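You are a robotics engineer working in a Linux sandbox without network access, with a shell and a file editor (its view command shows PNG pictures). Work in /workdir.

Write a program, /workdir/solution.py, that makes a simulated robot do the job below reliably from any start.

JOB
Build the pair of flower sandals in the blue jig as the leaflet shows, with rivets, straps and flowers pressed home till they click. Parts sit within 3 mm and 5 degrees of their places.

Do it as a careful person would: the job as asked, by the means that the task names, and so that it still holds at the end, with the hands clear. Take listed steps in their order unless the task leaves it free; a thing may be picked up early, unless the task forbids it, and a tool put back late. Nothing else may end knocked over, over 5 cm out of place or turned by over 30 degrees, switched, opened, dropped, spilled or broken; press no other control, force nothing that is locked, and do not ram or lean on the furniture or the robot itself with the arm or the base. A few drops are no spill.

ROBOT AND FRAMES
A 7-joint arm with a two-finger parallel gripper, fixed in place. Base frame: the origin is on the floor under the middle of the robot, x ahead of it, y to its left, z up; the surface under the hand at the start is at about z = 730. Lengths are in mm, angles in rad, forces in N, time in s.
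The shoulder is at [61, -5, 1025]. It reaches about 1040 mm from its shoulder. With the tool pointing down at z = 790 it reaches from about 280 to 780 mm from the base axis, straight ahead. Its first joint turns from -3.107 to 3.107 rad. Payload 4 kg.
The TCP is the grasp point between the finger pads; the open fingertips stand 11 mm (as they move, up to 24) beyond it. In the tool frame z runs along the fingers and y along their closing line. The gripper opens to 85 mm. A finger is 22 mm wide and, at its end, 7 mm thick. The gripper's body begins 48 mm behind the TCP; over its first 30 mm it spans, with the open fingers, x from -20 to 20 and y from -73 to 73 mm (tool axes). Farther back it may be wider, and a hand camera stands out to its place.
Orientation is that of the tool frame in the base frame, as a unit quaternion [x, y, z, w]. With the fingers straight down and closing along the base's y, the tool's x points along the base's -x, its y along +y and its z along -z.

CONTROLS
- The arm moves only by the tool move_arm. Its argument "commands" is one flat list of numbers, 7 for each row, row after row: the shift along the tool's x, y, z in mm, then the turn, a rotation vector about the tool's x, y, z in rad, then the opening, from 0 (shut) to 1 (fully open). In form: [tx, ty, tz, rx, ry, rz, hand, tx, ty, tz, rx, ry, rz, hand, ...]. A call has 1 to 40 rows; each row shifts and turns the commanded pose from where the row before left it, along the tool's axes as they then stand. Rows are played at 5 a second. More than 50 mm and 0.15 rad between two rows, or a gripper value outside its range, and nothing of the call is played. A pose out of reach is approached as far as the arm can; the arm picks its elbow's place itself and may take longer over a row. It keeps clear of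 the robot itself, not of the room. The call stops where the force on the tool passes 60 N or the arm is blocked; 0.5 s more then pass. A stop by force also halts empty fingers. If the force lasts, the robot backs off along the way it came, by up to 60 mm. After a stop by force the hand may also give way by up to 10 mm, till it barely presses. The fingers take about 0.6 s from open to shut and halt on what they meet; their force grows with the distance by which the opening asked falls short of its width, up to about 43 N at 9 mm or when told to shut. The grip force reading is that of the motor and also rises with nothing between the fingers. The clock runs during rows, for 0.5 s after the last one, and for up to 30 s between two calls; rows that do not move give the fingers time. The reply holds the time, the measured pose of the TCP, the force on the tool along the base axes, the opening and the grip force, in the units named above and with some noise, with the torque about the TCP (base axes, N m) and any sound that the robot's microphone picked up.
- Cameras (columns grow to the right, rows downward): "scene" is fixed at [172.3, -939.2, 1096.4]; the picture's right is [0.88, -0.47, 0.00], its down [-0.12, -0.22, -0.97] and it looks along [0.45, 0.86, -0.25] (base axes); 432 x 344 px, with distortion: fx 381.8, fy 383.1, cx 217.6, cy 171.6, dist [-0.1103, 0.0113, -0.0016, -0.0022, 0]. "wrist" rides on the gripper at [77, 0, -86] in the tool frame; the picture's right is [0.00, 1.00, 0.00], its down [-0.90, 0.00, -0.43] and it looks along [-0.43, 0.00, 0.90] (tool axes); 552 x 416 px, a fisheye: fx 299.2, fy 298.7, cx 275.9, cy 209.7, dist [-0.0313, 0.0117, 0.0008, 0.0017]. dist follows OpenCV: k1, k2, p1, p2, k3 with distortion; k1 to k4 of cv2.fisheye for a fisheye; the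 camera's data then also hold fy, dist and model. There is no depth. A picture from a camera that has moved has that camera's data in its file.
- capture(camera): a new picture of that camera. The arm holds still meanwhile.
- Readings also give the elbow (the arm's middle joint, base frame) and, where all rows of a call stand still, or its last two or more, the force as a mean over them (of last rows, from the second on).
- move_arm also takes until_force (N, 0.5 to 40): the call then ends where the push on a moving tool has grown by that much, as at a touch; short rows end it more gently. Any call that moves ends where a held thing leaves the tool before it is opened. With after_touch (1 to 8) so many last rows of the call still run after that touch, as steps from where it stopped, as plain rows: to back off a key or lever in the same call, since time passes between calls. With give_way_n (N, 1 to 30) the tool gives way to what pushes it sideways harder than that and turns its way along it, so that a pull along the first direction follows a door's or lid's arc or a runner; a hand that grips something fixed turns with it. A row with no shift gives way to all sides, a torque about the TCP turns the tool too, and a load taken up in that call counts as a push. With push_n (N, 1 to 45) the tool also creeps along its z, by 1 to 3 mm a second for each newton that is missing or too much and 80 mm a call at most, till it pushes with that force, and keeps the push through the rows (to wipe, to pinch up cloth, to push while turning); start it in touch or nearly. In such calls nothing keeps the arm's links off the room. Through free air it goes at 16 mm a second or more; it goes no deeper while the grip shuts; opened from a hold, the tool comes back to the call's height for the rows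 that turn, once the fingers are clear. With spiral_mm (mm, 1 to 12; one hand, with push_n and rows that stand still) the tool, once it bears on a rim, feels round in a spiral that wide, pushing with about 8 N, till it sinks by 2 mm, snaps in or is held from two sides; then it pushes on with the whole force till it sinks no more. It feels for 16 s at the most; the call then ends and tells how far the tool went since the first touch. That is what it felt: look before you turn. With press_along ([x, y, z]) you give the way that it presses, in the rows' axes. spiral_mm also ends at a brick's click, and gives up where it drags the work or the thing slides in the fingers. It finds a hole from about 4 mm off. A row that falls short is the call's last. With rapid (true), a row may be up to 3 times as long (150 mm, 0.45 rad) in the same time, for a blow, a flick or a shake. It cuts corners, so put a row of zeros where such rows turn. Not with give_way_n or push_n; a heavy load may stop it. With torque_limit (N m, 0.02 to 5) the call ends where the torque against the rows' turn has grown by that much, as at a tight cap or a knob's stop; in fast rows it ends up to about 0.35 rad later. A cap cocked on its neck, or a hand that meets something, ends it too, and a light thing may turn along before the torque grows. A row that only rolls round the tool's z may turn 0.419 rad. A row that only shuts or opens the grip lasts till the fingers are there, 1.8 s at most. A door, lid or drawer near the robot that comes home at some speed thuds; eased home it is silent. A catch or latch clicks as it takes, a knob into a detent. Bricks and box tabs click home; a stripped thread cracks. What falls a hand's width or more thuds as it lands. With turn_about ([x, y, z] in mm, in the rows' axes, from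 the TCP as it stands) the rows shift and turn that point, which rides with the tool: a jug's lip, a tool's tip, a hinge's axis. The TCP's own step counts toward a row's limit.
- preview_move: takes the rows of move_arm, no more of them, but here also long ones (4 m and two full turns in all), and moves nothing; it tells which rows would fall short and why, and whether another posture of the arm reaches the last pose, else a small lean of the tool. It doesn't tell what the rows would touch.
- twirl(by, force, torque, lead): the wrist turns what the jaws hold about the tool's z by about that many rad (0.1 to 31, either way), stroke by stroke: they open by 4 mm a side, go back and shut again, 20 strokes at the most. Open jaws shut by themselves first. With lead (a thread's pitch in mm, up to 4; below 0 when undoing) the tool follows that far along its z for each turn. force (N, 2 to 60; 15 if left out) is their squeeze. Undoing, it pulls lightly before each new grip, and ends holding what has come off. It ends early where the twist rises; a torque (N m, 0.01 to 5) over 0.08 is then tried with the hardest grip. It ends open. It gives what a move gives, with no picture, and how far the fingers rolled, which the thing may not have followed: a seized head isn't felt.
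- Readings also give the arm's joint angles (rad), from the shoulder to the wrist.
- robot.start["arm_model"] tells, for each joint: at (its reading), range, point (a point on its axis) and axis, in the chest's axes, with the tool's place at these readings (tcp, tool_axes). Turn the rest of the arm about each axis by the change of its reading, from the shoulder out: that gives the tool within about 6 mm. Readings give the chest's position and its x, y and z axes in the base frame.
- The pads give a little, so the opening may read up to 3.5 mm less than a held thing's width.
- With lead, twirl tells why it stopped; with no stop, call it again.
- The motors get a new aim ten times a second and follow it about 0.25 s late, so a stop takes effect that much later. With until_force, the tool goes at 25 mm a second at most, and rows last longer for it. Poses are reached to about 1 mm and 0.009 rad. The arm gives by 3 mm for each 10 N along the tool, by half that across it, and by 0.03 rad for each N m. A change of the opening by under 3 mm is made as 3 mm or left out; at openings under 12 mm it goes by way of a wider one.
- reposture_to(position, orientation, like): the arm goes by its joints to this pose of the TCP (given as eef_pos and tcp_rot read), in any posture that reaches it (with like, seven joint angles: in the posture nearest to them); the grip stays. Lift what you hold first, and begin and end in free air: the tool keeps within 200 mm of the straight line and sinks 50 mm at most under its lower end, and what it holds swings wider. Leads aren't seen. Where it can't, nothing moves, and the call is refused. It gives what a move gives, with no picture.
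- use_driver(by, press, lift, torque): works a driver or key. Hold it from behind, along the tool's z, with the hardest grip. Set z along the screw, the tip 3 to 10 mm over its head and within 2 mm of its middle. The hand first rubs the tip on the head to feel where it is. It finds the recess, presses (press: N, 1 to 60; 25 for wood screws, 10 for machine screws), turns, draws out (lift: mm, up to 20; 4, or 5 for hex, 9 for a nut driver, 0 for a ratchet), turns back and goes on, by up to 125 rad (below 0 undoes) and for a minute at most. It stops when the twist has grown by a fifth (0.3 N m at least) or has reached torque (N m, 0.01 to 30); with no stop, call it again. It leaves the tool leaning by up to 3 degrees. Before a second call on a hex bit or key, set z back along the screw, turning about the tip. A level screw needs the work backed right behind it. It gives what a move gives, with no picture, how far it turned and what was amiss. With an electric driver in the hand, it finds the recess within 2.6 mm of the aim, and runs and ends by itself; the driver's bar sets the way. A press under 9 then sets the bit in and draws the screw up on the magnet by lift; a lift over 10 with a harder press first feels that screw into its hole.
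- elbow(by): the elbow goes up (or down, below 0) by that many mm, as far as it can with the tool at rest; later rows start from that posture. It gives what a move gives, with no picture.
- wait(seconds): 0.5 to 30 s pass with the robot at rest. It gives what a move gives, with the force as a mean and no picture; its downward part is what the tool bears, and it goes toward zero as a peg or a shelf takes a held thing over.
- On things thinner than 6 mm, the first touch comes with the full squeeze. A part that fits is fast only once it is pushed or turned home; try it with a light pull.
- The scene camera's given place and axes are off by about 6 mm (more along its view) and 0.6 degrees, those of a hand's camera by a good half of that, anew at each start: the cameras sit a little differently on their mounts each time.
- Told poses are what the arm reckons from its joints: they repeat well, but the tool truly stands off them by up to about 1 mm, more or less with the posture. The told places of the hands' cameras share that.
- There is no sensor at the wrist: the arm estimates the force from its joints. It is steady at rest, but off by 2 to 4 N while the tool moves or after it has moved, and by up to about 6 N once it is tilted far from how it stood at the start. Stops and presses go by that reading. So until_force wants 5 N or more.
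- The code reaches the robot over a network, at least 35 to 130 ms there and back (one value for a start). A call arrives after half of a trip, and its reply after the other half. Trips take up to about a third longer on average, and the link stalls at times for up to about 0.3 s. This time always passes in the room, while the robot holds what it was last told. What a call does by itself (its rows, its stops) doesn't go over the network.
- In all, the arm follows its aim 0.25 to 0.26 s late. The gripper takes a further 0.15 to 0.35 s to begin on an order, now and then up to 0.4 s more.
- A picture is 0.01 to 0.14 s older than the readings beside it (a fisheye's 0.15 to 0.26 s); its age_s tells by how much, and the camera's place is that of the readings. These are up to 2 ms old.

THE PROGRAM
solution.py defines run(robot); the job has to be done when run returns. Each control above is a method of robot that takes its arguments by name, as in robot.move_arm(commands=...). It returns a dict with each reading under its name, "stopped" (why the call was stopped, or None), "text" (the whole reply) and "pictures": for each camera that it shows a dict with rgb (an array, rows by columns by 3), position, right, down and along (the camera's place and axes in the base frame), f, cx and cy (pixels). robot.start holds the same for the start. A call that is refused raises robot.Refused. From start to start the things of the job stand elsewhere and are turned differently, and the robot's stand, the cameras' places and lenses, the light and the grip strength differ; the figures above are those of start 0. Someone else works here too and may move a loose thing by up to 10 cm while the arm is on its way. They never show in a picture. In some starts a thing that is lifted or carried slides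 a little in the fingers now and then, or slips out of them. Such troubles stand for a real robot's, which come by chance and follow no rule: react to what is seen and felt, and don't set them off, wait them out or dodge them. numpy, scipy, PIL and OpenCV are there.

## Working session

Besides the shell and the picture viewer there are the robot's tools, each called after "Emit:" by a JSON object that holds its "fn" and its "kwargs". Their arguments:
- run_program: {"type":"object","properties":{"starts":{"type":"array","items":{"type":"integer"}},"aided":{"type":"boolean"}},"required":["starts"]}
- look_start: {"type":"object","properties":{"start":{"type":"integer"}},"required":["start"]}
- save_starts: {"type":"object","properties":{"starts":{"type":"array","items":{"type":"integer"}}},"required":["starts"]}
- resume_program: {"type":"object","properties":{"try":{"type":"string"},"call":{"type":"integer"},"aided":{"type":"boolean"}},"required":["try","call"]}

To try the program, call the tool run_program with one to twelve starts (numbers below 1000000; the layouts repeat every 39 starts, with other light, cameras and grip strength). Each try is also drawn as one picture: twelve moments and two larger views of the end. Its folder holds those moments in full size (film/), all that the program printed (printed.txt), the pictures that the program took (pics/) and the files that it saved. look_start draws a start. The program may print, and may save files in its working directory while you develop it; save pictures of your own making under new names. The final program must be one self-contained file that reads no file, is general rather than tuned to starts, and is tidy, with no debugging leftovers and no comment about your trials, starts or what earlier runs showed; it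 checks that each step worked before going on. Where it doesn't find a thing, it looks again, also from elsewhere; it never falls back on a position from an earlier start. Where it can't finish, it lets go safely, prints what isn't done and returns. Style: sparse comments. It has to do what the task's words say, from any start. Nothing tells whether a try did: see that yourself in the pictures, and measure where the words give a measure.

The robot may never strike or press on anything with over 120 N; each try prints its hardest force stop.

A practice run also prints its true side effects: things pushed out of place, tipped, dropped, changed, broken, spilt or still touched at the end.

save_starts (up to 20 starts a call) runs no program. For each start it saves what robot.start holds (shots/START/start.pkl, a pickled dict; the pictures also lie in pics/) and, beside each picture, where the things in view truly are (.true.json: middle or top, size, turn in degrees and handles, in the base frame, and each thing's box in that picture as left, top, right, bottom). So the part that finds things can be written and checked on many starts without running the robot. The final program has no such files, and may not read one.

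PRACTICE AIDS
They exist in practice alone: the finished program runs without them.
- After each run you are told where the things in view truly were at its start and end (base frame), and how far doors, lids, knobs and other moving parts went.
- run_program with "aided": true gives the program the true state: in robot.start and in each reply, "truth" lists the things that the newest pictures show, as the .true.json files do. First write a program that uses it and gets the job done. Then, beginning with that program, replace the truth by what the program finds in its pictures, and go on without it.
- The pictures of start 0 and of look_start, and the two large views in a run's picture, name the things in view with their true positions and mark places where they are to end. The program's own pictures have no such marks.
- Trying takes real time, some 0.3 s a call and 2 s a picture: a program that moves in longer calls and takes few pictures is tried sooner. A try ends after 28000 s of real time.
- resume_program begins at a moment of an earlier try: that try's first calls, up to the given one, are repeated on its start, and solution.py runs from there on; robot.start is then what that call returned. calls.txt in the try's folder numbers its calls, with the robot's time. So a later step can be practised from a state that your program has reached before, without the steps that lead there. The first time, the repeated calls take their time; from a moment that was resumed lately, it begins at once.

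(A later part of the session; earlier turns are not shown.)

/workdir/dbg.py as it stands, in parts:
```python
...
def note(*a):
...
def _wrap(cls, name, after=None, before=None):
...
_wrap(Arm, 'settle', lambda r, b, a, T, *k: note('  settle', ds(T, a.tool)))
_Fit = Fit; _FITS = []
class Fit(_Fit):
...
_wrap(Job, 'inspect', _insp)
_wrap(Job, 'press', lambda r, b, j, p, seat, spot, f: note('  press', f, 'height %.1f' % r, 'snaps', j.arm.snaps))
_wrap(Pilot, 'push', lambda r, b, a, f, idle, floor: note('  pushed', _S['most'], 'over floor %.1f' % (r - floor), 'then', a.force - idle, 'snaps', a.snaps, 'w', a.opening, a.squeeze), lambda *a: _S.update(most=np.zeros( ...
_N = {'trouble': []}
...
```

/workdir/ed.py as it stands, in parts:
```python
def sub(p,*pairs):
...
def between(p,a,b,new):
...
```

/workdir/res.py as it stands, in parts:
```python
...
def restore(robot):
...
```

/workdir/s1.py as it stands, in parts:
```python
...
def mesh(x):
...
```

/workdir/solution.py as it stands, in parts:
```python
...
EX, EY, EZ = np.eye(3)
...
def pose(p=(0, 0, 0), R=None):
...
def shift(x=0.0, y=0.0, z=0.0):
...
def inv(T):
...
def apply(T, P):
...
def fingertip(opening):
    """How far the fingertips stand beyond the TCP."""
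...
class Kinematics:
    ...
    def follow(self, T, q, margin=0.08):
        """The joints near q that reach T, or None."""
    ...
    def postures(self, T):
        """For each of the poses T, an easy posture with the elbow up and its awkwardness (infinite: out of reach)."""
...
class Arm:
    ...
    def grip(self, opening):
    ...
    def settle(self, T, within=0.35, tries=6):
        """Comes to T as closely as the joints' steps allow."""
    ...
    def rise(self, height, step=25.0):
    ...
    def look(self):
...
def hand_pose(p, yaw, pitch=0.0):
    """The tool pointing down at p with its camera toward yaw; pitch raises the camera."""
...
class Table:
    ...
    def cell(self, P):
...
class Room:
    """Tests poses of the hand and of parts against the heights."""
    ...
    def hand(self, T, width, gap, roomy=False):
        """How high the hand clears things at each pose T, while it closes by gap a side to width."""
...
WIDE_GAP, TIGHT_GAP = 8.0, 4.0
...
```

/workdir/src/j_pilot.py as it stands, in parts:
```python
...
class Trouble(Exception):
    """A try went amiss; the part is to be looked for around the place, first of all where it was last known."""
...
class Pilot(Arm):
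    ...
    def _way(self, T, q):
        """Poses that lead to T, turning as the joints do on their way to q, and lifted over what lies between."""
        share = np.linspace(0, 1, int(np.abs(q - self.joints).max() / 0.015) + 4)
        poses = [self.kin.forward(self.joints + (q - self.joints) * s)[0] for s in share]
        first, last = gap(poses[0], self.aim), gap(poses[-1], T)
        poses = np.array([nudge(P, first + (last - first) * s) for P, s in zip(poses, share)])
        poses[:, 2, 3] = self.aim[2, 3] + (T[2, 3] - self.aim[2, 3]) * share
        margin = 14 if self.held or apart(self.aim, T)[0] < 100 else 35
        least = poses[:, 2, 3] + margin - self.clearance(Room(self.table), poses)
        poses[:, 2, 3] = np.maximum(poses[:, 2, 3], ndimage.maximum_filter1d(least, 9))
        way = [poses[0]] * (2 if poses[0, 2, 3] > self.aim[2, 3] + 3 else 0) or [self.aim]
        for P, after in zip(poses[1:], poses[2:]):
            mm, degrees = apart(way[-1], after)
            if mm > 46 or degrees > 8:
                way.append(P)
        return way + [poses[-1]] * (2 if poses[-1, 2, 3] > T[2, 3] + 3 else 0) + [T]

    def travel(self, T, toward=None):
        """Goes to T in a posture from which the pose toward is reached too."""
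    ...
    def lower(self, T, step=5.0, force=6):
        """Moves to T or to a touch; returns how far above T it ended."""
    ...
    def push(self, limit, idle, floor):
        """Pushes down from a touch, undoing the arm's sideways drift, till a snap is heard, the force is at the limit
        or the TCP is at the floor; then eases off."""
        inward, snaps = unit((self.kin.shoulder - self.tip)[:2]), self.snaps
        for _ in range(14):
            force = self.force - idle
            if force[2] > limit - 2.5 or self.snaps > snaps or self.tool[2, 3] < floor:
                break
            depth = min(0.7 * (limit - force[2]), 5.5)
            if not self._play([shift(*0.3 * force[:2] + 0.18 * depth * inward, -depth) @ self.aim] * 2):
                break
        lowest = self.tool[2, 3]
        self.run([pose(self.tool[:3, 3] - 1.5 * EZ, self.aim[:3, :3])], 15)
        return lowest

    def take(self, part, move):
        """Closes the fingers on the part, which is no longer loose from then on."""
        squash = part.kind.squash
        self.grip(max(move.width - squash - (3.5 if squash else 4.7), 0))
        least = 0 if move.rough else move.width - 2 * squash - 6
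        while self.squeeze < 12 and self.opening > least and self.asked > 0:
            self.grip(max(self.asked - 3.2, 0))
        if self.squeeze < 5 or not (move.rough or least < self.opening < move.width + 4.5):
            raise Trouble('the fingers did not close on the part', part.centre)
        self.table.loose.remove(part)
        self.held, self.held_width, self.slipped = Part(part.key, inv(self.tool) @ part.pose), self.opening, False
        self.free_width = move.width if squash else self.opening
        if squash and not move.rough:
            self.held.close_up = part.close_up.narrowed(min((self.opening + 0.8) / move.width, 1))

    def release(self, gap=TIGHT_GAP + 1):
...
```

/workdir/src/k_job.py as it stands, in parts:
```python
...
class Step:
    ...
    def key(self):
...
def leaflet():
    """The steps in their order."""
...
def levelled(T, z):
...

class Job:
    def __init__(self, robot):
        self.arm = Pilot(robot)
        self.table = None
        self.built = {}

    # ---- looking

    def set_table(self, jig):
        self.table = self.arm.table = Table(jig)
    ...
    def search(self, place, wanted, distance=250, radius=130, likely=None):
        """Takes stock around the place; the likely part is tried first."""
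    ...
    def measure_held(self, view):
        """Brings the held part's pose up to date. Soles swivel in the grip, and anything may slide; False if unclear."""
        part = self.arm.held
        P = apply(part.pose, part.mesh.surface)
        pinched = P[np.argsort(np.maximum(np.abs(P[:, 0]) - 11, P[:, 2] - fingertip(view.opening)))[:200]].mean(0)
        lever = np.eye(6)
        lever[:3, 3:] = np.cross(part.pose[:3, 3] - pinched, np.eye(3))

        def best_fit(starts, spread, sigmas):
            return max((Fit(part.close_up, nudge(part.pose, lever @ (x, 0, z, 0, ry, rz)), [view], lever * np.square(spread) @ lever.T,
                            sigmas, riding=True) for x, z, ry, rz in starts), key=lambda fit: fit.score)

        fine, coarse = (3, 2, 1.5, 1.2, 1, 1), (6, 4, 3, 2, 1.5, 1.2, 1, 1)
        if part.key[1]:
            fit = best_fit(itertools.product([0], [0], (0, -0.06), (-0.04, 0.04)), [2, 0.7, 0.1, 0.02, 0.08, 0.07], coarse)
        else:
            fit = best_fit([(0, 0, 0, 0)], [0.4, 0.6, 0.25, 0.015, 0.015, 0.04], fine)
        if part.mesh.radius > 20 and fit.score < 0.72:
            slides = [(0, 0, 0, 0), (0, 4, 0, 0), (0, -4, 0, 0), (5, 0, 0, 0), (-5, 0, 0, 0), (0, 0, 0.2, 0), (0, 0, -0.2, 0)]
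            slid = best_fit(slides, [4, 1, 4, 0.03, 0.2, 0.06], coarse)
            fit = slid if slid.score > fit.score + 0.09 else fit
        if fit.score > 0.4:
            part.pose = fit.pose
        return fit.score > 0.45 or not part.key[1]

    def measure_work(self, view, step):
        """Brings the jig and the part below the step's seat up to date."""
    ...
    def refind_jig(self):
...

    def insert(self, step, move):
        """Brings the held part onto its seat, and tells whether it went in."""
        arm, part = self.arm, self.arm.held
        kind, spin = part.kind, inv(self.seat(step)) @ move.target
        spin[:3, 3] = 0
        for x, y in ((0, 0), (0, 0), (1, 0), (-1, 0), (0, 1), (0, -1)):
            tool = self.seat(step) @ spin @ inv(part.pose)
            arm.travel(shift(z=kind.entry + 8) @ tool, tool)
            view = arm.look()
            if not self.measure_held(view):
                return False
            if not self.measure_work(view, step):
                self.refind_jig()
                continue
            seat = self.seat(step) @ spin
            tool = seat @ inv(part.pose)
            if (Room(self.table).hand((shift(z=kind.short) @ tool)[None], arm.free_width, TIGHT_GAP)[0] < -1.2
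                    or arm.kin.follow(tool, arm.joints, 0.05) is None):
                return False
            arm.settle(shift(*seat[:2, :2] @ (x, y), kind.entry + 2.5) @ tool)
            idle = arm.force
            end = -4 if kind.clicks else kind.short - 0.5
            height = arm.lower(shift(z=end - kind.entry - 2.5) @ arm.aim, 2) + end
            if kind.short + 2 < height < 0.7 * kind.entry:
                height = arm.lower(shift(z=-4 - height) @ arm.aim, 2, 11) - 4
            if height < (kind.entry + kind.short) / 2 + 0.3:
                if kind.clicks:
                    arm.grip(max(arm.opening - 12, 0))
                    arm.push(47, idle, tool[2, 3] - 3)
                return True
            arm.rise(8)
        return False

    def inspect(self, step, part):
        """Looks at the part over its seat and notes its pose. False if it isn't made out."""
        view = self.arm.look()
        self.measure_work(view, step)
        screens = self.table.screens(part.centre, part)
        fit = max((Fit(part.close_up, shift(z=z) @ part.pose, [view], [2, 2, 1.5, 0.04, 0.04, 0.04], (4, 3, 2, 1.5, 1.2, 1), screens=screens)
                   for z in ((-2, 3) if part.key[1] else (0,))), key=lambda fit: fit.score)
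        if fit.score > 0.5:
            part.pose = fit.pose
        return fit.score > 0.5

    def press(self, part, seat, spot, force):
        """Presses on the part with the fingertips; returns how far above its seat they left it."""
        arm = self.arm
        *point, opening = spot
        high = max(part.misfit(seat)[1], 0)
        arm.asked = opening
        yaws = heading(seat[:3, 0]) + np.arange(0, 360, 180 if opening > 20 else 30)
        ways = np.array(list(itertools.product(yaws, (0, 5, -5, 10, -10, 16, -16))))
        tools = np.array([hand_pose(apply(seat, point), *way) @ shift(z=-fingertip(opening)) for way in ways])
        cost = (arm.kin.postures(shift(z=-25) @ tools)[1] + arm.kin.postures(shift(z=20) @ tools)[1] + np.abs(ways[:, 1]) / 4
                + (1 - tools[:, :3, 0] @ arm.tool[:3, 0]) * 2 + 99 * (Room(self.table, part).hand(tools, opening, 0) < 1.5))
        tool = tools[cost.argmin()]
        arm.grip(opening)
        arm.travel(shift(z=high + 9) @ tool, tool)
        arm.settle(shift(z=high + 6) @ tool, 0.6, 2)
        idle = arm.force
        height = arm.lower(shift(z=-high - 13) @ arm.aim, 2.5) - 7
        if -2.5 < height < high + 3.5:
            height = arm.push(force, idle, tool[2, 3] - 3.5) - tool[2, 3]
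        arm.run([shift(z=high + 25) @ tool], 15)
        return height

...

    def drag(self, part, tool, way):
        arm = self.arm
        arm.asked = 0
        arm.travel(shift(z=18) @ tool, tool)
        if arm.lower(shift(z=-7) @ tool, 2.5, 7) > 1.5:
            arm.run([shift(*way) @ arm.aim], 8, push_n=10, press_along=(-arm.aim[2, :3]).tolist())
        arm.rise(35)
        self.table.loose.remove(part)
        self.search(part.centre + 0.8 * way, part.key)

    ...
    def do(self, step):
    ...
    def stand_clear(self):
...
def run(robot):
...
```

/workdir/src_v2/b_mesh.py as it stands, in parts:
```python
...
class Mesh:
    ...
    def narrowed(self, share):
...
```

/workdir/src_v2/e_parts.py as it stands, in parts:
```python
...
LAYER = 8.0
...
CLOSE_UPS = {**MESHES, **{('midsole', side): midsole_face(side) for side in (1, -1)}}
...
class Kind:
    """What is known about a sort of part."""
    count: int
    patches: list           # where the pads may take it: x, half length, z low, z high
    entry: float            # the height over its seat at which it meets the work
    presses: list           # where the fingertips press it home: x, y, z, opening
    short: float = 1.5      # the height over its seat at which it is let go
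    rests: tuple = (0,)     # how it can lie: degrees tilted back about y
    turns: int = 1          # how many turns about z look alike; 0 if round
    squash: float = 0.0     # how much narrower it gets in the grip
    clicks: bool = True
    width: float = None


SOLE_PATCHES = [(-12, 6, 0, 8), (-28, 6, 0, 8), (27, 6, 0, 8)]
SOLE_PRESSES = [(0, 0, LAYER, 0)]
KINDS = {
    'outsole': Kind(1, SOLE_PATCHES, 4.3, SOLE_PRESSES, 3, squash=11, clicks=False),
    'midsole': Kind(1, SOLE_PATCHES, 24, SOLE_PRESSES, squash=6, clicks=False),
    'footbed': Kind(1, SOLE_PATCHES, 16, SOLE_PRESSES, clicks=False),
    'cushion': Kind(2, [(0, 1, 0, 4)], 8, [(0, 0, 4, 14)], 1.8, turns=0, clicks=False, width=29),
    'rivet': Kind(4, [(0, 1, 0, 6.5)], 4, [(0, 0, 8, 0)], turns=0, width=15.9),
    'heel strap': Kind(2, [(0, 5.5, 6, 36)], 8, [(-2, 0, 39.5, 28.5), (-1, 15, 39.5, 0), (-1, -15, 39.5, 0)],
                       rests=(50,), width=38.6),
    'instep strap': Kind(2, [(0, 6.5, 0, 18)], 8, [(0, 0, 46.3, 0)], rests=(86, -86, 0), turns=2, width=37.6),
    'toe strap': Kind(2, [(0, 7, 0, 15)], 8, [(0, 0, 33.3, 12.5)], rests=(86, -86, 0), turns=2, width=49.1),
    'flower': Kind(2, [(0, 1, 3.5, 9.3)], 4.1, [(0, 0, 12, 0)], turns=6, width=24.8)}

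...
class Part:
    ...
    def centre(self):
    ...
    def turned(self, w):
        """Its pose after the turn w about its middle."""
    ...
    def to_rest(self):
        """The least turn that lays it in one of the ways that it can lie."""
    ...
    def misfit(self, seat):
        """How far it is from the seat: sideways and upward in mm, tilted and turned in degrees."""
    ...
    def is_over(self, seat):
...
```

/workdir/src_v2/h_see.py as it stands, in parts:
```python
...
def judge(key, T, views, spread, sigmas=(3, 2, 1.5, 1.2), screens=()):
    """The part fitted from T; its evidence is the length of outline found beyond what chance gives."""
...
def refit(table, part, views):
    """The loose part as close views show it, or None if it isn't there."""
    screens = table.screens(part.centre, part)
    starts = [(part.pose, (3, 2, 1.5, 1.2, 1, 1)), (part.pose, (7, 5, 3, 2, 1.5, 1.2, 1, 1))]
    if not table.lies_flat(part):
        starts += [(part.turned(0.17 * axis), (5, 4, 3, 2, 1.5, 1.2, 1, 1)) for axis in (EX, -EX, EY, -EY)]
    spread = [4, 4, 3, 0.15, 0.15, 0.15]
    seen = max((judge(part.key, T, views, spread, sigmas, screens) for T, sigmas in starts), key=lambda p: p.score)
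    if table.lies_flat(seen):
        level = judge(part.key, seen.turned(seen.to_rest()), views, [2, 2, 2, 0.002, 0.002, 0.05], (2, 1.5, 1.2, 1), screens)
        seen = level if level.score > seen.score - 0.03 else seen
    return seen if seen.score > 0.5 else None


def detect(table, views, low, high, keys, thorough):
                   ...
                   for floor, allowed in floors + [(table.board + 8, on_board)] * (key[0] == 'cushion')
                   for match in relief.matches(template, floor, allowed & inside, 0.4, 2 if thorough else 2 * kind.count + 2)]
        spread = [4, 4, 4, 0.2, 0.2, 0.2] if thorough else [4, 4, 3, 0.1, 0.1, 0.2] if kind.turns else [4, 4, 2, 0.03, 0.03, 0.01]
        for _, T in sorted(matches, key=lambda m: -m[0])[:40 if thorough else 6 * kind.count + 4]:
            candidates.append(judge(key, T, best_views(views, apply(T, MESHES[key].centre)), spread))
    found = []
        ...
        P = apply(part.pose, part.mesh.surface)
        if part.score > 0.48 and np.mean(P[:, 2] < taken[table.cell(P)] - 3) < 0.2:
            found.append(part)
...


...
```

View /tmp/m.png

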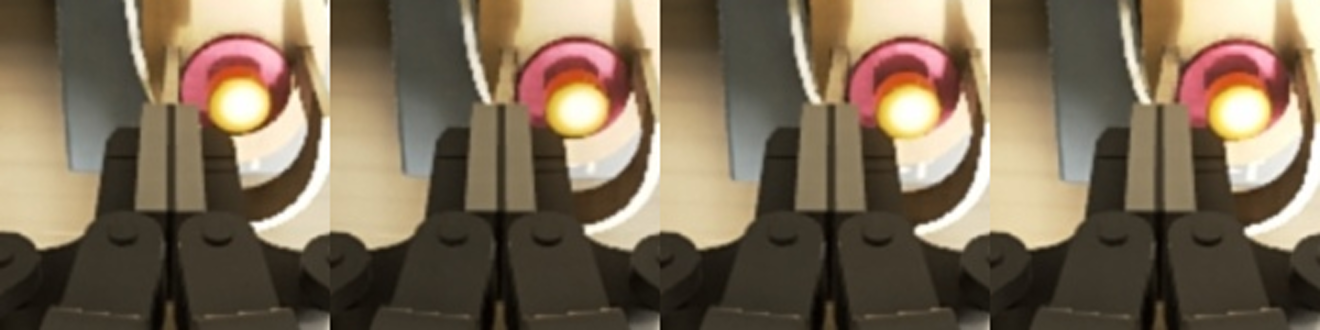

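```bash
cd /workdir
python3 - <<'E'
import re,collections
R=collections.defaultdict(list); S=collections.defaultdict(list); I=collections.defaultdict(list)
for s in (0,1,2,4,5,6,7,14):
    st=None
    for l in open(f'/workdir/runs/017_start{s}/log.txt'):
        c=int(l.split()[1][1:]) if re.match(r' *\d+ c\d+',l) else 0
        m=re.search(r'== STEP (\w+) (\w+)',l)
        if m: st=m.group(2)
        bad=(s==1 and c>742) or (s==6 and c>390)
        m=re.search(r"refit v\d+ \('(\w+).*?\) (\d\.\d+)",l)
        if m: R[m.group(1)+'*'*bad].append(float(m.group(2)))
        for m in re.finditer(r"\('(\w+)[ a-z]*', -?\d\) \[[^]]*\] t(\d+) (\d\.\d+)",l): S[m.group(1)+'*'*bad].append(float(m.group(3)))
        m=re.search(r"seated \w+ (\d\.\d+)",l)
        if m and not bad: I[st].append(float(m.group(1)))
for n,D in (('refit',R),('stock',S),('seated',I)):
    print(n)
    for k in D: print('  ',k,len(D[k]),sorted(D[k])[:6] if '*' not in k else sorted(D[k])[::-1][:10],'med',sorted(D[k])[len(D[k])//2])
E
for s in 0 1 2 4 5 7 14; do echo "--- $s"; grep -n "TROUBLE\|PUT BACK\|DRAG\|REPLAN\|rough\|REFIND\| ! " runs/017_start$s/log.txt | grep -v "heard: snap'\]" | cut -c1-150 | sed 's/  */ /g' | head -12; done
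```

```text
refit
   outsole 16 [0.58, 0.76, 0.78, 0.78, 0.79, 0.8] med 0.82
   midsole 19 [0.77, 0.77, 0.78, 0.79, 0.79, 0.8] med 0.83
   footbed 27 [0.73, 0.79, 0.82, 0.83, 0.83, 0.84] med 0.88
   cushion 16 [0.72, 0.72, 0.74, 0.78, 0.78, 0.79] med 0.81
   rivet 38 [0.75, 0.76, 0.77, 0.79, 0.79, 0.79] med 0.84
   heel 27 [0.63, 0.63, 0.64, 0.64, 0.66, 0.66] med 0.72
   instep 24 [0.53, 0.54, 0.55, 0.57, 0.57, 0.57] med 0.64
   toe 29 [0.55, 0.56, 0.57, 0.58, 0.6, 0.6] med 0.63
   flower 16 [0.71, 0.75, 0.76, 0.78, 0.78, 0.79] med 0.8
   heel* 1 [0.7] med 0.7
   instep* 6 [0.67, 0.66, 0.6, 0.59, 0.58, 0.57] med 0.6
stock
   footbed 21 [0.64, 0.69, 0.77, 0.78, 0.78, 0.8] med 0.84
   midsole 16 [0.68, 0.74, 0.76, 0.77, 0.78, 0.79] med 0.81
   outsole 16 [0.68, 0.69, 0.69, 0.7, 0.71, 0.71] med 0.74
   heel 17 [0.56, 0.62, 0.63, 0.66, 0.66, 0.66] med 0.68
   toe 19 [0.62, 0.66, 0.66, 0.66, 0.67, 0.67] med 0.68
   instep 17 [0.62, 0.64, 0.65, 0.66, 0.66, 0.69] med 0.71
   flower 16 [0.62, 0.67, 0.7, 0.72, 0.72, 0.72] med 0.78
   cushion 16 [0.71, 0.73, 0.74, 0.76, 0.77, 0.77] med 0.82
   rivet 33 [0.6, 0.68, 0.7, 0.7, 0.71, 0.72] med 0.76
   flower* 6 [0.55, 0.55, 0.49, 0.48, 0.48, 0.48] med 0.49
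seated
   outsole 16 [0.7, 0.72, 0.72, 0.74, 0.75, 0.75] med 0.76
   midsole 17 [0.8, 0.81, 0.83, 0.85, 0.86, 0.86] med 0.89
   footbed 16 [0.72, 0.72, 0.74, 0.74, 0.75, 0.75] med 0.76
   cushion 16 [0.66, 0.68, 0.69, 0.7, 0.71, 0.73] med 0.77
   rivet 32 [0.7, 0.72, 0.74, 0.76, 0.76, 0.77] med 0.79
   heel 18 [0.64, 0.64, 0.66, 0.68, 0.69, 0.69] med 0.73
   instep 14 [0.53, 0.55, 0.56, 0.62, 0.62, 0.63] med 0.65
   toe 16 [0.63, 0.63, 0.65, 0.67, 0.67, 0.7] med 0.71
   flower 13 [0.68, 0.69, 0.69, 0.7, 0.7, 0.72] med 0.73
--- 0
71: 249 c191 DRAG ('footbed', -1) [ 746.2 -459.4 771.6] yaw -50 pitch 25 [-55. 95.3 0. ]
76: 279 c213 DRAG ('footbed', -1) [ 717.8 -398.4 772.9] yaw 0 pitch 15 [-20. 34.6 0. ]
196: 590 c460 ! move_arm ['stopped in row 4: the held thing left the tool; the commanded pose is now the measured one']
225: 670 c519 TROUBLE the part is not where it was [518. -1. 747.]
253: 775 c597 ! reposture_to []
--- 1
115: 317 c254 TROUBLE the part is not where it was [399. -39. 742.]
179: 468 c386 ! move_arm ['stopped in row 4: the held thing left the tool; the commanded pose is now the measured one']
187: 529 c422 pick ('heel strap', 0) rough [ 579.1 -392.7 773. ] yaw 50 pitch 6 w27 g4 -> [ 575.3 -153.2 771.3] yaw 48 pitch -23
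194: 567 c448 TROUBLE the part is not where it was [ 576. -175. 748.]
219: 646 c512 ! reposture_to []
229: 682 c537 ! reposture_to []
326: 965 c744 ! move_arm ['heard: thud, thud']
342: 993 c768 TROUBLE the part did not go home [601. 9. 812.]
349:1086 c833 TROUBLE the part is not where it was [546. -18. 790.]
355:1180 c898 TROUBLE the part is not where it was [546. -19. 791.]
367:1433 c1078 TROUBLE the part is not where it was [492. 5. 763.]
371:1457 c1095 TROUBLE the part is not where it was [491. 99. 758.]
--- 2
38: 142 c113 PUT BACK
267: 704 c568 ! reposture_to []
269: 716 c574 TROUBLE the part is not where it was [401. 128. 749.]
270: 738 c586 ! reposture_to []
366:1025 c801 PUT BACK
369:1036 c806 ! move_arm ['out of reach, approached as far as the arm can: row 16 (row 16: joint 7 at its end (1 is at the shoulder); short by 4
370:1041 c807 ! move_arm ['out of reach, approached as far as the arm can: row 1 (row 1: joint 7 at its end (1 is at the shoulder); short by 15.
371:1042 c809 ! reposture_to []
--- 4
63: 197 c161 DRAG ('footbed', 1) [648.4 604.8 772.1] yaw -110 pitch -30 [ -0. -140. 0.]
68: 234 c183 DRAG ('footbed', 1) [656.9 517.2 773.2] yaw 40 pitch 15 [-25.9 -96.6 0. ]
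204: 569 c469 REPLAN
225: 632 c518 ! move_arm ['stopped in row 4: the held thing left the tool; the commanded pose is now the measured one']
298: 845 c680 ! move_arm ['stopped in row 7: the held thing left the tool; the commanded pose is now the measured one']
299: 849 c681 TROUBLE the part left the fingers [585. 20. 776.]
--- 5
1: 21 c13 ! reposture_to []
50: 161 c128 PUT BACK
--- 7
38: 148 c114 PUT BACK
64: 215 c170 DRAG ('footbed', 1) [651.4 656.7 771.3] yaw 60 pitch 35 [ -36.2 -135.2 0. ]
201: 571 c454 ! move_arm ['stopped in row 4: the held thing left the tool; the commanded pose is now the measured one']
274: 779 c613 ! move_arm ['stopped in row 6: the held thing left the tool; the commanded pose is now the measured one']
275: 782 c614 TROUBLE the part left the fingers [457. 299. 771.]
--- 14
53: 189 c145 REPLAN
67: 225 c174 REPLAN
157: 445 c367 pick ('rivet', 0) rough [769.3 26.4 765.7] yaw -0 pitch 15 w15 g4 -> [579.5 170.8 766.2] yaw 1 pitch 9
159: 452 c373 REPLAN
160: 452 c373 pick ('rivet', 0) rough [771.5 26.7 764.5] yaw 180 pitch -0 w15 g4 -> [583. 159.4 766.6] yaw -120 pitch -8
162: 464 c379 REPLAN
165: 475 c385 REPLAN
168: 487 c391 REPLAN
169: 487 c391 pick ('rivet', 0) rough [771.5 26.6 765. ] yaw 180 pitch -6 w15 g4 -> [584.4 159.4 765.9] yaw -120 pitch -6
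217: 676 c524 pick ('heel strap', 0) rough [ 520.3 -455.1 763.3] yaw 30 pitch 6 w42 g4 -> [ 546.9 -271.8 771.3] yaw 30 pitch -3
```

```bash
cd /workdir && f(){ sed -n "$2p" runs/017_start$1/log.txt | cut -c1-215 | sed 's/^ *//; s/  */ /g'; echo; }; f 14 '155,180'; f 2 '30,38'; f 5 '44,50'; f 7 '31,38'; f 4 '293,304'; f 7 '270,280'; f 2 '366,373'
```

```text
445 c367 stock v66 ('rivet', 0) gone [] new [] missing [('heel strap', 0)]
445 c367 refit v68 ('rivet', 0) 0.84 [782.9 26.9 740.5] y-1.1 t11.6 moved [0.9 0.4 2.2] [ 5.4 -10.2 -0.6] TRUE [-0.2 0.6 -1.4] yaw 0 tilt 0/12
445 c367 pick ('rivet', 0) rough [769.3 26.4 765.7] yaw -0 pitch 15 w15 g4 -> [579.5 170.8 766.2] yaw 1 pitch 9
452 c373 refit v70 ('rivet', 0) 0.87 [779.6 27.1 736.5] y-1.2 t14.0 moved [-3.2 0.3 -4. ] [-1.3 22.8 -0.1] TRUE [1.5 0.2 2.7] yaw 0 tilt 0/14
452 c373 REPLAN
452 c373 pick ('rivet', 0) rough [771.5 26.7 764.5] yaw 180 pitch -0 w15 g4 -> [583. 159.4 766.6] yaw -120 pitch -8
464 c379 refit v72 ('rivet', 0) 0.88 [781.9 27. 739.9] y-2.6 t0.0 moved [ 2.3 -0.2 3.5] [ -5.2 -13. -0.9] TRUE [ 0.1 0. -0.9] yaw 0 tilt 0/0
464 c379 REPLAN
464 c379 pick ('rivet', 0) final [773.9 27.3 764.3] yaw 177 pitch -0 w16 g8 -> [712.9 -43. 801.8] yaw 0 pitch 0
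475 c385 refit v74 ('rivet', 0) 0.88 [782.8 26.9 738.1] y-2.5 t0.0 moved [ 0.8 -0.1 -1.8] [ 0. -0. 0.1] TRUE [-0.8 0.1 0.9] yaw 0 tilt 0/0
475 c385 REPLAN
475 c385 pick ('rivet', 0) final [774.8 27.2 763.6] yaw 178 pitch -0 w16 g4 -> [712.9 -43. 802.9] yaw 0 pitch 0
487 c391 refit v76 ('rivet', 0) 0.86 [783.1 26.6 738.2] y-3.8 t0.0 moved [ 0.4 -0.2 0.1] [-0. -0. -1.3] TRUE [-1.1 0.4 0.8] yaw 0 tilt 0/0
487 c391 REPLAN
487 c391 pick ('rivet', 0) rough [771.5 26.6 765. ] yaw 180 pitch -6 w15 g4 -> [584.4 159.4 765.9] yaw -120 pitch -6
495 c397 refit v78 ('rivet', 0) 0.89 [782.1 27.1 739.7] y-2.6 t0.0 moved [-1.1 0.4 1.5] [ 0. -0. 1.1] TRUE [-0.1 -0.1 -0.7] yaw 0 tilt 0/0
498 c399 lower f6 left -0.9 F[0.9 0.2 0.1] xy[-0.5 0.7] w29.2
500 c400 grip 16.1 of 15.4 f24 off [ 0.8 -0.6 -0.5] [ 0.3 -0. -0.1]
513 c404 lower f6 left 8.1 STOP F[-0.1 0. -1.2] xy[0.5 0.9] w16.1
516 c406 pick ('rivet', 0) final [590.8 170.3 763.6] yaw -94 pitch -0 w16 g8 -> [704.9 -43.1 801.8] yaw 0 pitch 0
522 c412 refit v80 ('rivet', 0) 0.85 [590. 171.4 738.3] y52.2 t0.0 moved [-0.8 1. -0.8] [ 0. -0. -3.8] TRUE [-0. -0.4 0.7] yaw 0 tilt 0/0
525 c414 lower f6 left -0.1 F[ 0.8 -0.3 1.1] xy[-0.1 0. ] w31.6
526 c415 grip 16.1 of 15.9 f27 off [ 0.2 -0.2 0.9] [ 0. -0. -0.1]
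532 c419 held v81 True 0.67 [-0.4 0.5 -0.2] [-0.1 -0.3 0. ] TRUE [0. 0.4 0.5] yaw 0 tilt 0/0
532 c419 work v81 0.62/0.49 [ 0.2 -0.6 -0.6] [ 0.1 -0. 0.1] 0.54/0.41 [-0.3 0.1 0.1] [0. 0. 0.]
534 c421 settle [-0. 0.4 0. ] [-0. 0.2 -0.2]

128 c100 lower f6 left -0.4 F[ 0.9 -0.9 0.4] xy[-0.3 0.3] w64.8
130 c102 grip 41.6 of 49.0 f18 off [0.1 0.3 0.7] [-0.1 0.1 -0.2]
135 c106 held v25 True 0.85 0.85 0.85 0.85 [-1. -0.5 0.3] [ 0.7 -1. 3. ] TRUE [ 0.4 -0.6 0.3] yaw 1 tilt 0/1
135 c106 work v25 0.75/0.58 [-0.7 0.3 0.5] [ 0.2 -0.1 0.1] 0.85/0.08 [ 0.1 -0. 0. ] [ 0. -0. -0.]
136 c108 settle [-0.2 0.2 0.3] [ 0.4 -0.1 -0. ]
139 c109 lower f6 left 16.1 STOP F[ 0.1 -0.2 -0.4] xy[-0.4 -0.3] w48.0
142 c113 held v26 True 0.31 0.37 0.31 0.37 0.57 0.56 0.57 0.57 0.53 0.54 0.54 [ 5.1 -0.7 -10.7] [-2.3 5.5 -0.8] TRUE [ -3.3 -1. -10. ] yaw 1 tilt 1/6
142 c113 work v26 0.76/0.51 [ 0.1 -0. 0.4] [ 0.2 -0. -0. ] 0.00/0.00 [0. 0. 0.] [0. 0. 0.]
142 c113 PUT BACK

155 c122 held v29 True 0.85 0.86 0.86 0.86 [ 0.6 -0.6 0.2] [-0.3 -0.2 -3. ] TRUE [ 0.2 -0.5 0.1] yaw -1 tilt 0/0
155 c122 work v29 0.67/0.49 [ 0.5 -0.3 -0.2] [-0. -0.2 0. ] 0.89/0.10 [-0. -0.1 -0. ] [ 0. -0. -0.1]
156 c123 settle [ 0.3 -0.2 -0.3] [-0.2 0.3 -0.1]
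157 c124 lower f6 left 17.8 STOP F[ 0.1 2.2 -0.3] xy[-0.2 -0.1] w47.3
161 c128 held v30 True 0.45 0.32 0.45 0.32 0.59 0.59 0.59 0.58 0.58 0.59 0.59 [ 3.2 0.7 -8. ] [1.5 4.6 0.4] TRUE [-2.5 0.7 -7.3] yaw 0 tilt 1/5
161 c128 work v30 0.64/0.39 [-0.2 0.2 -0.1] [-0.1 -0.2 -0. ] 0.00/0.00 [0. 0. 0.] [0. 0. 0.]
161 c128 PUT BACK

135 c101 grip 42.8 of 48.2 f20 off [-0. 0.3 1.5] [ 0.1 -0.2 0.1]
139 c105 held v25 True 0.59 0.66 0.66 0.66 0.65 0.65 0.67 0.63 0.64 0.62 0.64 [0.9 0.1 0.4] [-0.6 -2.1 0.9] TRUE [-0.4 0.8 1.4] yaw 0 tilt 1/3
139 c105 work v25 0.81/0.48 [-1. 0.7 0.8] [ 0.2 -0.1 0.1] 0.00/0.00 [0. 0. 0.] [0. 0. 0.]
143 c109 settle [-0.4 0.2 -0. ] [0.1 0. 0.1]
145 c110 lower f6 left 17.7 STOP F[-0.2 2.5 -1.3] xy[ 0.2 -0.7] w48.2
148 c114 held v26 True 0.41 0.40 0.41 0.40 0.60 0.59 0.59 0.60 0.60 0.59 0.59 [ 2.3 -0.9 -9. ] [ 0.1 1.7 -0.2] TRUE [ 0.3 -0.5 -7.8] yaw 0 tilt 5/2
148 c114 work v26 0.78/0.48 [0.1 0.1 0.3] [ 0.2 -0. -0. ] 0.00/0.00 [0. 0. 0.] [0. 0. 0.]
148 c114 PUT BACK

826 c669 == STEP right toe strap q [ 0.2 1.1 -0.4 0.8 0.3 1.4 -0.4] wall 1623
826 c669 pick ('toe strap', 0) stage [523.6 -14. 762.7] yaw 150 pitch -29 w49 g8 -> [ 600.5 -126. 760.1] yaw 90 pitch 60
840 c675 refit v115 ('toe strap', 0) 0.62 [541.5 -24. 747.1] y-29.8 t86.0 moved [-0. 0.4 0.4] [ 1.5 2.1 -0.1] 
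843 c677 lower f8 left -1.5 F[ 1.1 -0.3 2.7] xy[-0.1 -0. ] w65.5
844 c678 grip 49.2 of 49.1 f23 off [-0.4 0.1 -0.9] [0. 0.1 0.1]
845 c680 ! move_arm ['stopped in row 7: the held thing left the tool; the commanded pose is now the measured one']
849 c681 TROUBLE the part left the fingers [585. 20. 776.]
864 c692 stock v116 ('toe strap', 0) gone [] new ["('toe strap', 0) [562. 7. 747.] t86 0.75"] missing []
864 c692 pick ('toe strap', 0) stage [556.2 8.4 762.5] yaw -10 pitch 46 w49 g8 -> [608.1 -43.3 764.1] yaw -120 pitch -40
874 c698 refit v120 ('toe strap', 0) 0.69 [579.8 3.6 746. ] y-10.7 t86.0 moved [-0.1 -0. -0.3] [1. 0.2 0.3] 
876 c700 lower f8 left -0.8 F[0.5 2.1 3. ] xy[ 0.2 -0.4] w65.2
878 c701 grip 49.2 of 49.1 f23 off [ 0.5 -0.5 -0.5] [ 0.2 0.1 -0.1]

763 c602 pick ('toe strap', 0) stage [498.7 297.4 761.2] yaw 80 pitch 49 w49 g8 -> [493.3 366.1 762. ] yaw 120 pitch -40
773 c608 refit v105 ('toe strap', 0) 0.69 [502. 319.4 747.6] y80.5 t86.0 moved [-0.7 -0.6 0.2] [-2.6 0.1 0.9] TRUE [ 0. 0.1 -0.9] yaw 1 tilt 86/86
776 c610 lower f8 left -0.6 F[-1.8 -0.5 0.2] xy[0.8 0.7] w65.2
778 c611 grip 49.3 of 49.1 f22 off [-0.2 -0.9 -0.8] [ 0.2 0. -0. ]
779 c613 ! move_arm ['stopped in row 6: the held thing left the tool; the commanded pose is now the measured one']
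782 c614 TROUBLE the part left the fingers [457. 299. 771.]
796 c625 stock v106 ('toe strap', 0) gone [] new ["('toe strap', 0) [460. 311. 748.] t86 0.68"] missing []
796 c625 pick ('toe strap', 0) stage [460.3 305.5 762.9] yaw -89 pitch -46 w49 g8 -> [492.6 367.4 763.8] yaw -60 pitch 40
806 c631 refit v110 ('toe strap', 0) 0.58 [458.6 330.7 746.6] y91.5 t86.0 moved [-0. 1.2 0.2] [ 0.1 -1.8 -1.3] TRUE [ 0.9 -1. 0.1] yaw 3 tilt 86/86
809 c633 lower f8 left -0.3 F[-1. 1. 0.8] xy[ 0.2 -0.3] w64.8
811 c634 grip 49.3 of 49.1 f23 off [-0.3 -0. 0. ] [0.2 0.2 0.1]

1025 c801 PUT BACK
1033 c803 lower f6 left 7.2 STOP F[ 0.9 -1.8 1.2] xy[-0.6 0.5] w24.8
1036 c805 pick ('flower', 0) final [ 584.2 -164. 764.7] yaw -121 pitch -0 w25 g8 -> [601.1 -40.2 827.9] yaw -0 pitch 0
1036 c806 ! move_arm ['out of reach, approached as far as the arm can: row 16 (row 16: joint 7 at its end (1 is at the shoulder); short by 4.0 mm and 0.035 rad)']
1041 c807 ! move_arm ['out of reach, approached as far as the arm can: row 1 (row 1: joint 7 at its end (1 is at the shoulder); short by 15.0 mm and 0.0 rad)']
1042 c809 ! reposture_to []
1055 c815 refit v127 ('flower', 0) 0.80 [ 585.8 -163.3 738.2] y59.4 t0.0 moved [ 1.7 0.7 -0.5] [ 0. -0. -0.] TRUE [ 0.2 -0.7 0.8] yaw 1 tilt 0/0
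1058 c817 lower f6 left -1.0 F[1.2 0. 0.1] xy[-0.2 -0.1] w40.8
```

```bash
cd /workdir && python3 - <<'E'
from ed import *
# parts
sub('src/e_parts.py','''    presses: list           # where the fingertips press it home: x, y, z, opening
''','''    press: tuple            # the height and the opening of the fingertips that press it home
''','''    clicks: bool = True
''','''    clicks: bool = True
    clasped: bool = False   # it has no top to press on, and is pushed home in the grip
''','''SOLE_PRESSES = [(0, 0, LAYER, 0)]
''','','''4.3, SOLE_PRESSES, 3''','''4.3, (LAYER, 0), 3''','''24, SOLE_PRESSES''','''24, (LAYER, 0)''','''16, SOLE_PRESSES''','''16, (LAYER, 0)''',
'[(0, 0, 4, 14)]','(4, 14)','[(0, 0, 8, 0)]','(8, 0)','''[(-2, 0, 39.5, 28.5), (-1, 15, 39.5, 0), (-1, -15, 39.5, 0)],
                       rests=(50,), width''','''(21, 50), rests=(50,), clasped=True, width''','[(0, 0, 46.3, 0)]','(46.3, 0)','[(0, 0, 33.3, 12.5)]','(37.5, 0)','[(0, 0, 12, 0)]','(12, 0)')
# seeing
sub('src/h_see.py','''        level = judge(part.key, seen.turned(seen.to_rest()), views, [2, 2, 2, 0.002, 0.002, 0.05], (2, 1.5, 1.2, 1), screens)
        seen = level if level.score > seen.score - 0.03 else seen
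''','''        T = seen.turned(seen.to_rest())
        above = apply(T, part.mesh.V)[:, 2].min() - table.ground[table.cell(seen.centre)]
        rests = abs(above) < 3
        spread = [2, 2, 0.1 if rests else 2, 0.002, 0.002, 0.05]
        level = judge(part.key, shift(z=-0.6 * above * rests) @ T, views, spread, (2, 1.5, 1.2, 1), screens)
        seen = level if level.score > seen.score - (0.08 if rests else 0.03) else seen
''','''        if part.score > 0.48 and np.mean''','''        least = 0.48 + 0.09 * (thorough and part.mesh.radius < 20)
        if part.score > least and np.mean''')
# pilot
sub('src/j_pilot.py','''        poses[:, 2, 3] = np.maximum(poses[:, 2, 3], ndimage.maximum_filter1d(least, 9))
''','''        z = np.maximum(poses[:, 2, 3], ndimage.maximum_filter1d(least, 9))
        poses[:, 2, 3] = np.minimum(np.maximum.accumulate(z), np.maximum.accumulate(z[::-1])[::-1])
''','''        lowest = self.tool[2, 3]
        self.run([pose(self.tool[:3, 3] - 1.5 * EZ, self.aim[:3, :3])], 15)
        return lowest
''','''        self.run([pose(self.tool[:3, 3], self.aim[:3, :3])], 15)
''','''        if squash and not move.rough:
            self.held.close_up = part.close_up.narrowed(min((self.opening + 0.8) / move.width, 1))
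''','')
sub('src/k_job.py','''        part = self.arm.held
        P = apply''','''        part = self.arm.held
        if part.kind.squash:
            part.close_up = CLOSE_UPS[part.key].narrowed(min((view.opening + 0.8) / self.arm.free_width, 1))
        P = apply''','''class Job:
''','''def likeliest(stops, sunk):
    """How far aside a hole most likely is, from the offsets and heights at which a part stopped over it."""
    xy = np.array(list(itertools.product(np.linspace(-2.6, 2.6, 27), repeat=2)))
    belief = np.exp(-0.5 * np.sum((xy / (1.0, 0.8)) ** 2, 1))
    for *offset, height in stops:
        near = np.exp(-0.5 * np.sum((xy - offset) ** 2, 1) / 0.5 ** 2)
        belief *= near if height < sunk else 1 - 0.85 * near
    return xy[belief.argmax()]


class Job:
''')
between('src/k_job.py','    def insert(self','    def inspect(self','''    def insert(self, step, move):
        """Brings the held part onto its seat, feeling for the hole from try to try; tells whether it went in."""
        arm, part = self.arm, self.arm.held
        kind, spin = part.kind, inv(self.seat(step)) @ move.target
        spin[:3, 3] = 0
        halfway, stops = (kind.entry + kind.short) / 2, []
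        sunk = halfway - 0.25
        for _ in range(14 if part.mesh.radius < 20 else 6):
            tool = self.seat(step) @ spin @ inv(part.pose)
            arm.travel(shift(z=kind.entry + 8) @ tool, tool)
            view = arm.look()
            if not self.measure_held(view):
                return False
            if not self.measure_work(view, step):
                self.refind_jig()
                continue
            tool = self.seat(step) @ spin @ inv(part.pose)
            if (Room(self.table).hand((shift(z=kind.short) @ tool)[None], arm.free_width, TIGHT_GAP)[0] < -1.2
                    or arm.kin.follow(tool, arm.joints, 0.05) is None):
                return False
            arm.settle(shift(*likeliest(stops, sunk), kind.entry + 2.5) @ tool)
            end = -4 if kind.clicks else kind.short - 0.5
            height = arm.lower(shift(z=end - kind.entry - 2.5) @ arm.aim, 2) + end
            if kind.short + 2 < height < 0.7 * kind.entry:
                height = arm.lower(shift(z=-4 - height) @ arm.aim, 2, 11) - 4
            if height < sunk:
                return True
            stops.append((*(arm.tool - tool)[:2, 3], height))
            sunk = max(sunk, min(height - 1.2, halfway + 0.3))
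            arm.rise(8)
        return False

''')
between('src/k_job.py','    def press(self','    def drag(self','''    def press(self, part, seat, force):
        """Presses the part down; False if the fingers didn't meet it."""
        arm, kind = self.arm, part.kind
        level, opening = kind.press
        high = max(part.misfit(seat)[1], 0)
        hover = high + (24 if kind.clasped else 6)
        ways = np.array(list(itertools.product(range(0, 360, 180 if kind.clasped else 30), (0, 5, -5, 10, -10, 16, -16))))
        tools = np.array([seat @ hand_pose(level * EZ, *way) @ shift(z=-fingertip(opening)) for way in ways])
        cost = (arm.kin.postures(shift(z=-25) @ tools)[1] + arm.kin.postures(shift(z=hover + 12) @ tools)[1] + np.abs(ways[:, 1]) / 4
                + (1 - tools[:, :3, 0] @ arm.tool[:3, 0]) * 2 + 99 * (Room(self.table, part).hand(tools, opening, 0) < 1.5))
        tool = tools[cost.argmin()]
        arm.grip(opening)
        arm.travel(shift(z=hover + 3) @ tool, tool)
        arm.settle(shift(z=hover) @ tool, 0.6, 2)
        idle = arm.force
        if kind.clasped:
            met = arm.lower(shift(z=high - hover) @ arm.aim) < 2 and abs(arm.grip(0) - kind.width) < 3
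        else:
            met = -2.5 < arm.lower(shift(z=-7 - hover) @ arm.aim, 2.5) - 7 < high + 3.5
        if met:
            arm.push(force, idle, tool[2, 3] - 7)
        if kind.clasped:
            arm.grip(opening)
        arm.run([shift(z=hover + 19) @ tool], 15)
        return met

    def press_home(self, step, part):
        """Checks the part that was let go over its seat, and presses it home as needed."""
        arm, clicks = self.arm, part.kind.clicks
        self.table.fitted.append(part)
        home, met = False, True
        for force in (47, 52, 54, None) if clicks else (12, 18, 24, 24, None):
            seen = self.inspect(step, part)
            seat = self.seat(step)
            if not (part.is_over(seat) if seen else clicks and met):
                break
            _, high, tilted, _ = part.misfit(seat)
            down = high < 1.6 and tilted < 3.5
            home = arm.snaps > 0 or (down and not force) if clicks else down
            if force and not home:
                met = self.press(part, seat, force)
                home = clicks and met and arm.snaps > 0
            if home:
                break
            arm.grip(50)
        if not home:
            self.table.fitted.remove(part)
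            raise Trouble('the part did not go home', part.centre, part)
        part.pose = levelled(part.pose, seat[2, 3]) if part.key[1] else seat
        self.built[step.name, step.side] = part

''')
sub('dbg.py',"""lambda r, b, j, p, seat, spot, f: note('  press', f, 'height %.1f' % r, 'snaps', j.arm.snaps)""","""lambda r, b, j, p, seat, f: note('  press', f, 'met', r, 'snaps', j.arm.snaps)""",
"""'over floor %.1f' % (r - floor), 'then', a.force - idle""","""'height %.1f' % (a.tool[2, 3] - floor - 7), 'then', a.force - idle""",
"""_Fit = Fit;""","""_wrap(None, 'likeliest', lambda r, b, stops, sunk: stops and note('  PECK', np.array(stops[-1]), 'sunk %.1f' % sunk, '->', r))
_Fit = Fit;""")
E
grep -n "def narrowed" -A14 src/b_mesh.py; cat > xp.py <<'E'
def custom(robot):
    job = restore(robot); arm, t = job.arm, job.table
    steps = leaflet(); step = steps[12]
    p = [p for p in t.loose if p.key[0] == 'heel strap' and p.centre[1] > 100][0]; t.loose.remove(p)
    p.pose = shift(z=2) @ job.seat(step)
    job.press_home(step, p)
    for step in steps[13:]: job.do(step)
    job.stand_clear()
E
python3 build.py dbg.py res.py xp.py; python3 -m pyflakes solution.py 2>/dev/null | head
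```

```text
61:    def narrowed(self, share):
62-        mesh, scale = copy.copy(self), np.array([1, share, 1])
63-        mesh.V, mesh.P, mesh.tangent = self.V * scale, self.P * scale, unit(self.tangent * scale)
64-        mesh.n1, mesh.n2 = unit(self.n1 / scale), unit(self.n2 / scale)
65-        return mesh
66-
67-    def hides(self, eye, P, slack=0.6):
68-        """Which of the points lie behind the mesh as seen from eye, all in its own frame."""
69-        A, B, C = (self.V[self.tris[:, k]] - eye for k in range(3))
70-        N = cross(B - A, C - A)
71-        depth = np.sum(N * A, 1)
72-        front = depth < 0
73-        A, B, C, N, depth = A[front], B[front], C[front], N[front], depth[front]
74-        D = P - eye
75-        D = (D * (1 - slack / np.linalg.norm(D, axis=1, keepdims=True))).T
```

Emit:
{"fn": "resume_program", "kwargs": {"try": "017_start6", "call": 378, "aided": true}}

```text
start 6: the program ran to its end; ended at 826 s after 315 calls; force stops 0; side effects: none; picture: runs/024_start6/film.png
truly, at the start (base frame, mm): left outsole middle [635.0, 225.0, 755.0], turned -90.0 degrees; left midsole middle [635.0, 325.0, 743.0], turned -90.0 degrees; left footbed middle [597.0, 490.0, 743.0], turned -14.0 degrees; heel cushion middle [420.0, 110.0, 749.0], turned -90.0 degrees; right outsole middle [635.0, -115.0, 755.0], turned -90.0 degrees; right midsole middle [635.0, -215.0, 743.0], turned -90.0 degrees; right footbed middle [623.0, -387.0, 743.0], turned 60.0 degrees; heel cushion middle [420.0, 0.0, 749.0], turned -90.0 degrees; sole rivet middle [471.0, -10.0, 743.0], turned -120.0 degrees; sole rivet middle [427.0, 70.0, 743.0], turned -115.0 degrees; toe strap middle [505.0, 225.0, 758.0], turned -90.0 degrees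; flower button middle [466.0, 283.0, 745.0], turned 155.0 degrees; instep strap middle [408.0, 316.0, 747.0], turned 68.0 degrees; heel strap middle [489.0, 409.0, 759.0], turned 158.0 degrees; sole rivet middle [489.0, 149.0, 743.0], turned -69.0 degrees; sole rivet middle [473.0, -152.0, 743.0], turned 3.0 degrees
truly, at the end (base frame, mm): left outsole middle [622.0, 102.0, 769.0], turned -91.0 degrees; left midsole middle [622.0, 102.0, 765.0], turned -90.0 degrees; left footbed middle [622.0, 102.0, 773.0], turned -90.0 degrees; heel cushion middle [582.0, 103.0, 779.0], turned 151.0 degrees; right outsole middle [622.0, 8.0, 769.0], turned -89.0 degrees; right midsole middle [622.0, 8.0, 765.0], turned -89.0 degrees; right footbed middle [622.0, 8.0, 773.0], turned -90.0 degrees; heel cushion middle [581.0, 8.0, 779.0], turned -95.0 degrees; sole rivet middle [581.0, 7.0, 785.0], turned -148.0 degrees; toe strap middle [650.0, 101.0, 788.0], turned -90.0 degrees; flower button middle [650.0, 101.0, 809.0], turned 90.0 degrees; instep strap middle [616.0, 105.0, 792.0], turned -90.0 degrees; heel strap middle [575.0, 103.0, 789.0], turned -90.0 degrees; sole rivet middle [581.0, 103.0, 785.0], turned -97.0 degrees; toe strap middle [650.0, 9.0, 788.0], turned -90.0 degrees; flower button middle [650.0, 9.0, 809.0], turned 30.0 degrees
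fitted 20 t 826 wall 820 []
```

```bash
cd /workdir
grep "STEP\|press\|pushed\|PECK\|heard\|TROUBLE\|PUT\|seated" runs/024_start6/log.txt | cut -c1-150 | sed 's/^ *[0-9]* c[0-9]* *//; s/  */ /g; s/ q \[.*//; s/TRUE.*//' | tr '\n' ';' | sed 's/;==/\n==/g'
```

```text
seated True 0.76/0.89 [0.4 1.7 0.3 0.3] ;! move_arm ['heard: snap'];pushed [-3.2 0.3 35.3] height -0.1 then [0.7 0.7 5.9] snaps 1 w 37.5 42.0;press 47 met True snaps 1
== STEP right heel strap;seated True 0.73/0.89 [0.7 2. 0.3 0.1] ;! move_arm ['heard: snap'];pushed [-1. 0.5 28. ] height 0.3 then [ 0.5 -0.5 4.4] snaps 1 w 37.5 41.4;press 47 met True snaps 1
== STEP left instep strap;seated True 0.70/0.88 [1.4 3.5 0.5 0.5] ;! move_arm ['heard: snap'];pushed [-4.5 -0.6 29.7] height -0.2 then [ 0. -1.1 2.8] snaps 1 w 0.0 33.4;press 47 met True snaps 1
== STEP right instep strap;seated True 0.58/0.86 [1.3 2.9 1.4 0.9] ;! move_arm ['heard: snap'];pushed [-1.4 -1.6 23.4] height -0.2 then [1.6 0.1 3.9] snaps 1 w 0.0 33.0;press 47 met True snaps 1
== STEP left toe strap;seated True 0.73/0.88 [1.7 2.3 1.8 0.1] ;! move_arm ['heard: snap'];pushed [-3.3 1.9 28.6] height 0.2 then [ 0.6 -0.2 2.5] snaps 1 w 0.0 31.9;press 47 met True snaps 1
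== STEP right toe strap;seated True 0.73/0.89 [1.5 2.4 1.4 0.1] ;! move_arm ['heard: snap'];pushed [-3.3 0.1 37. ] height 0.3 then [-0.6 2.5 3.9] snaps 1 w 0.0 31.6;press 47 met True snaps 1
== STEP left flower;seated True 0.78/1.00 [0.1 2.2 0.9 0.6] ;! move_arm ['heard: snap'];pushed [ 0. 2.4 28.2] height 1.1 then [2. 0.3 2.6] snaps 1 w 0.0 32.2;press 47 met True snaps 1
== STEP right flower;seated True 0.76/1.00 [0.2 2.3 0.6 0.4] ;! move_arm ['heard: snap'];pushed [-2.9 1.3 29.1] height 0.8 then [ 1.6 -0.1 1.9] snaps 1 w 0.0 32.2;press 47 met True snaps 1;
```

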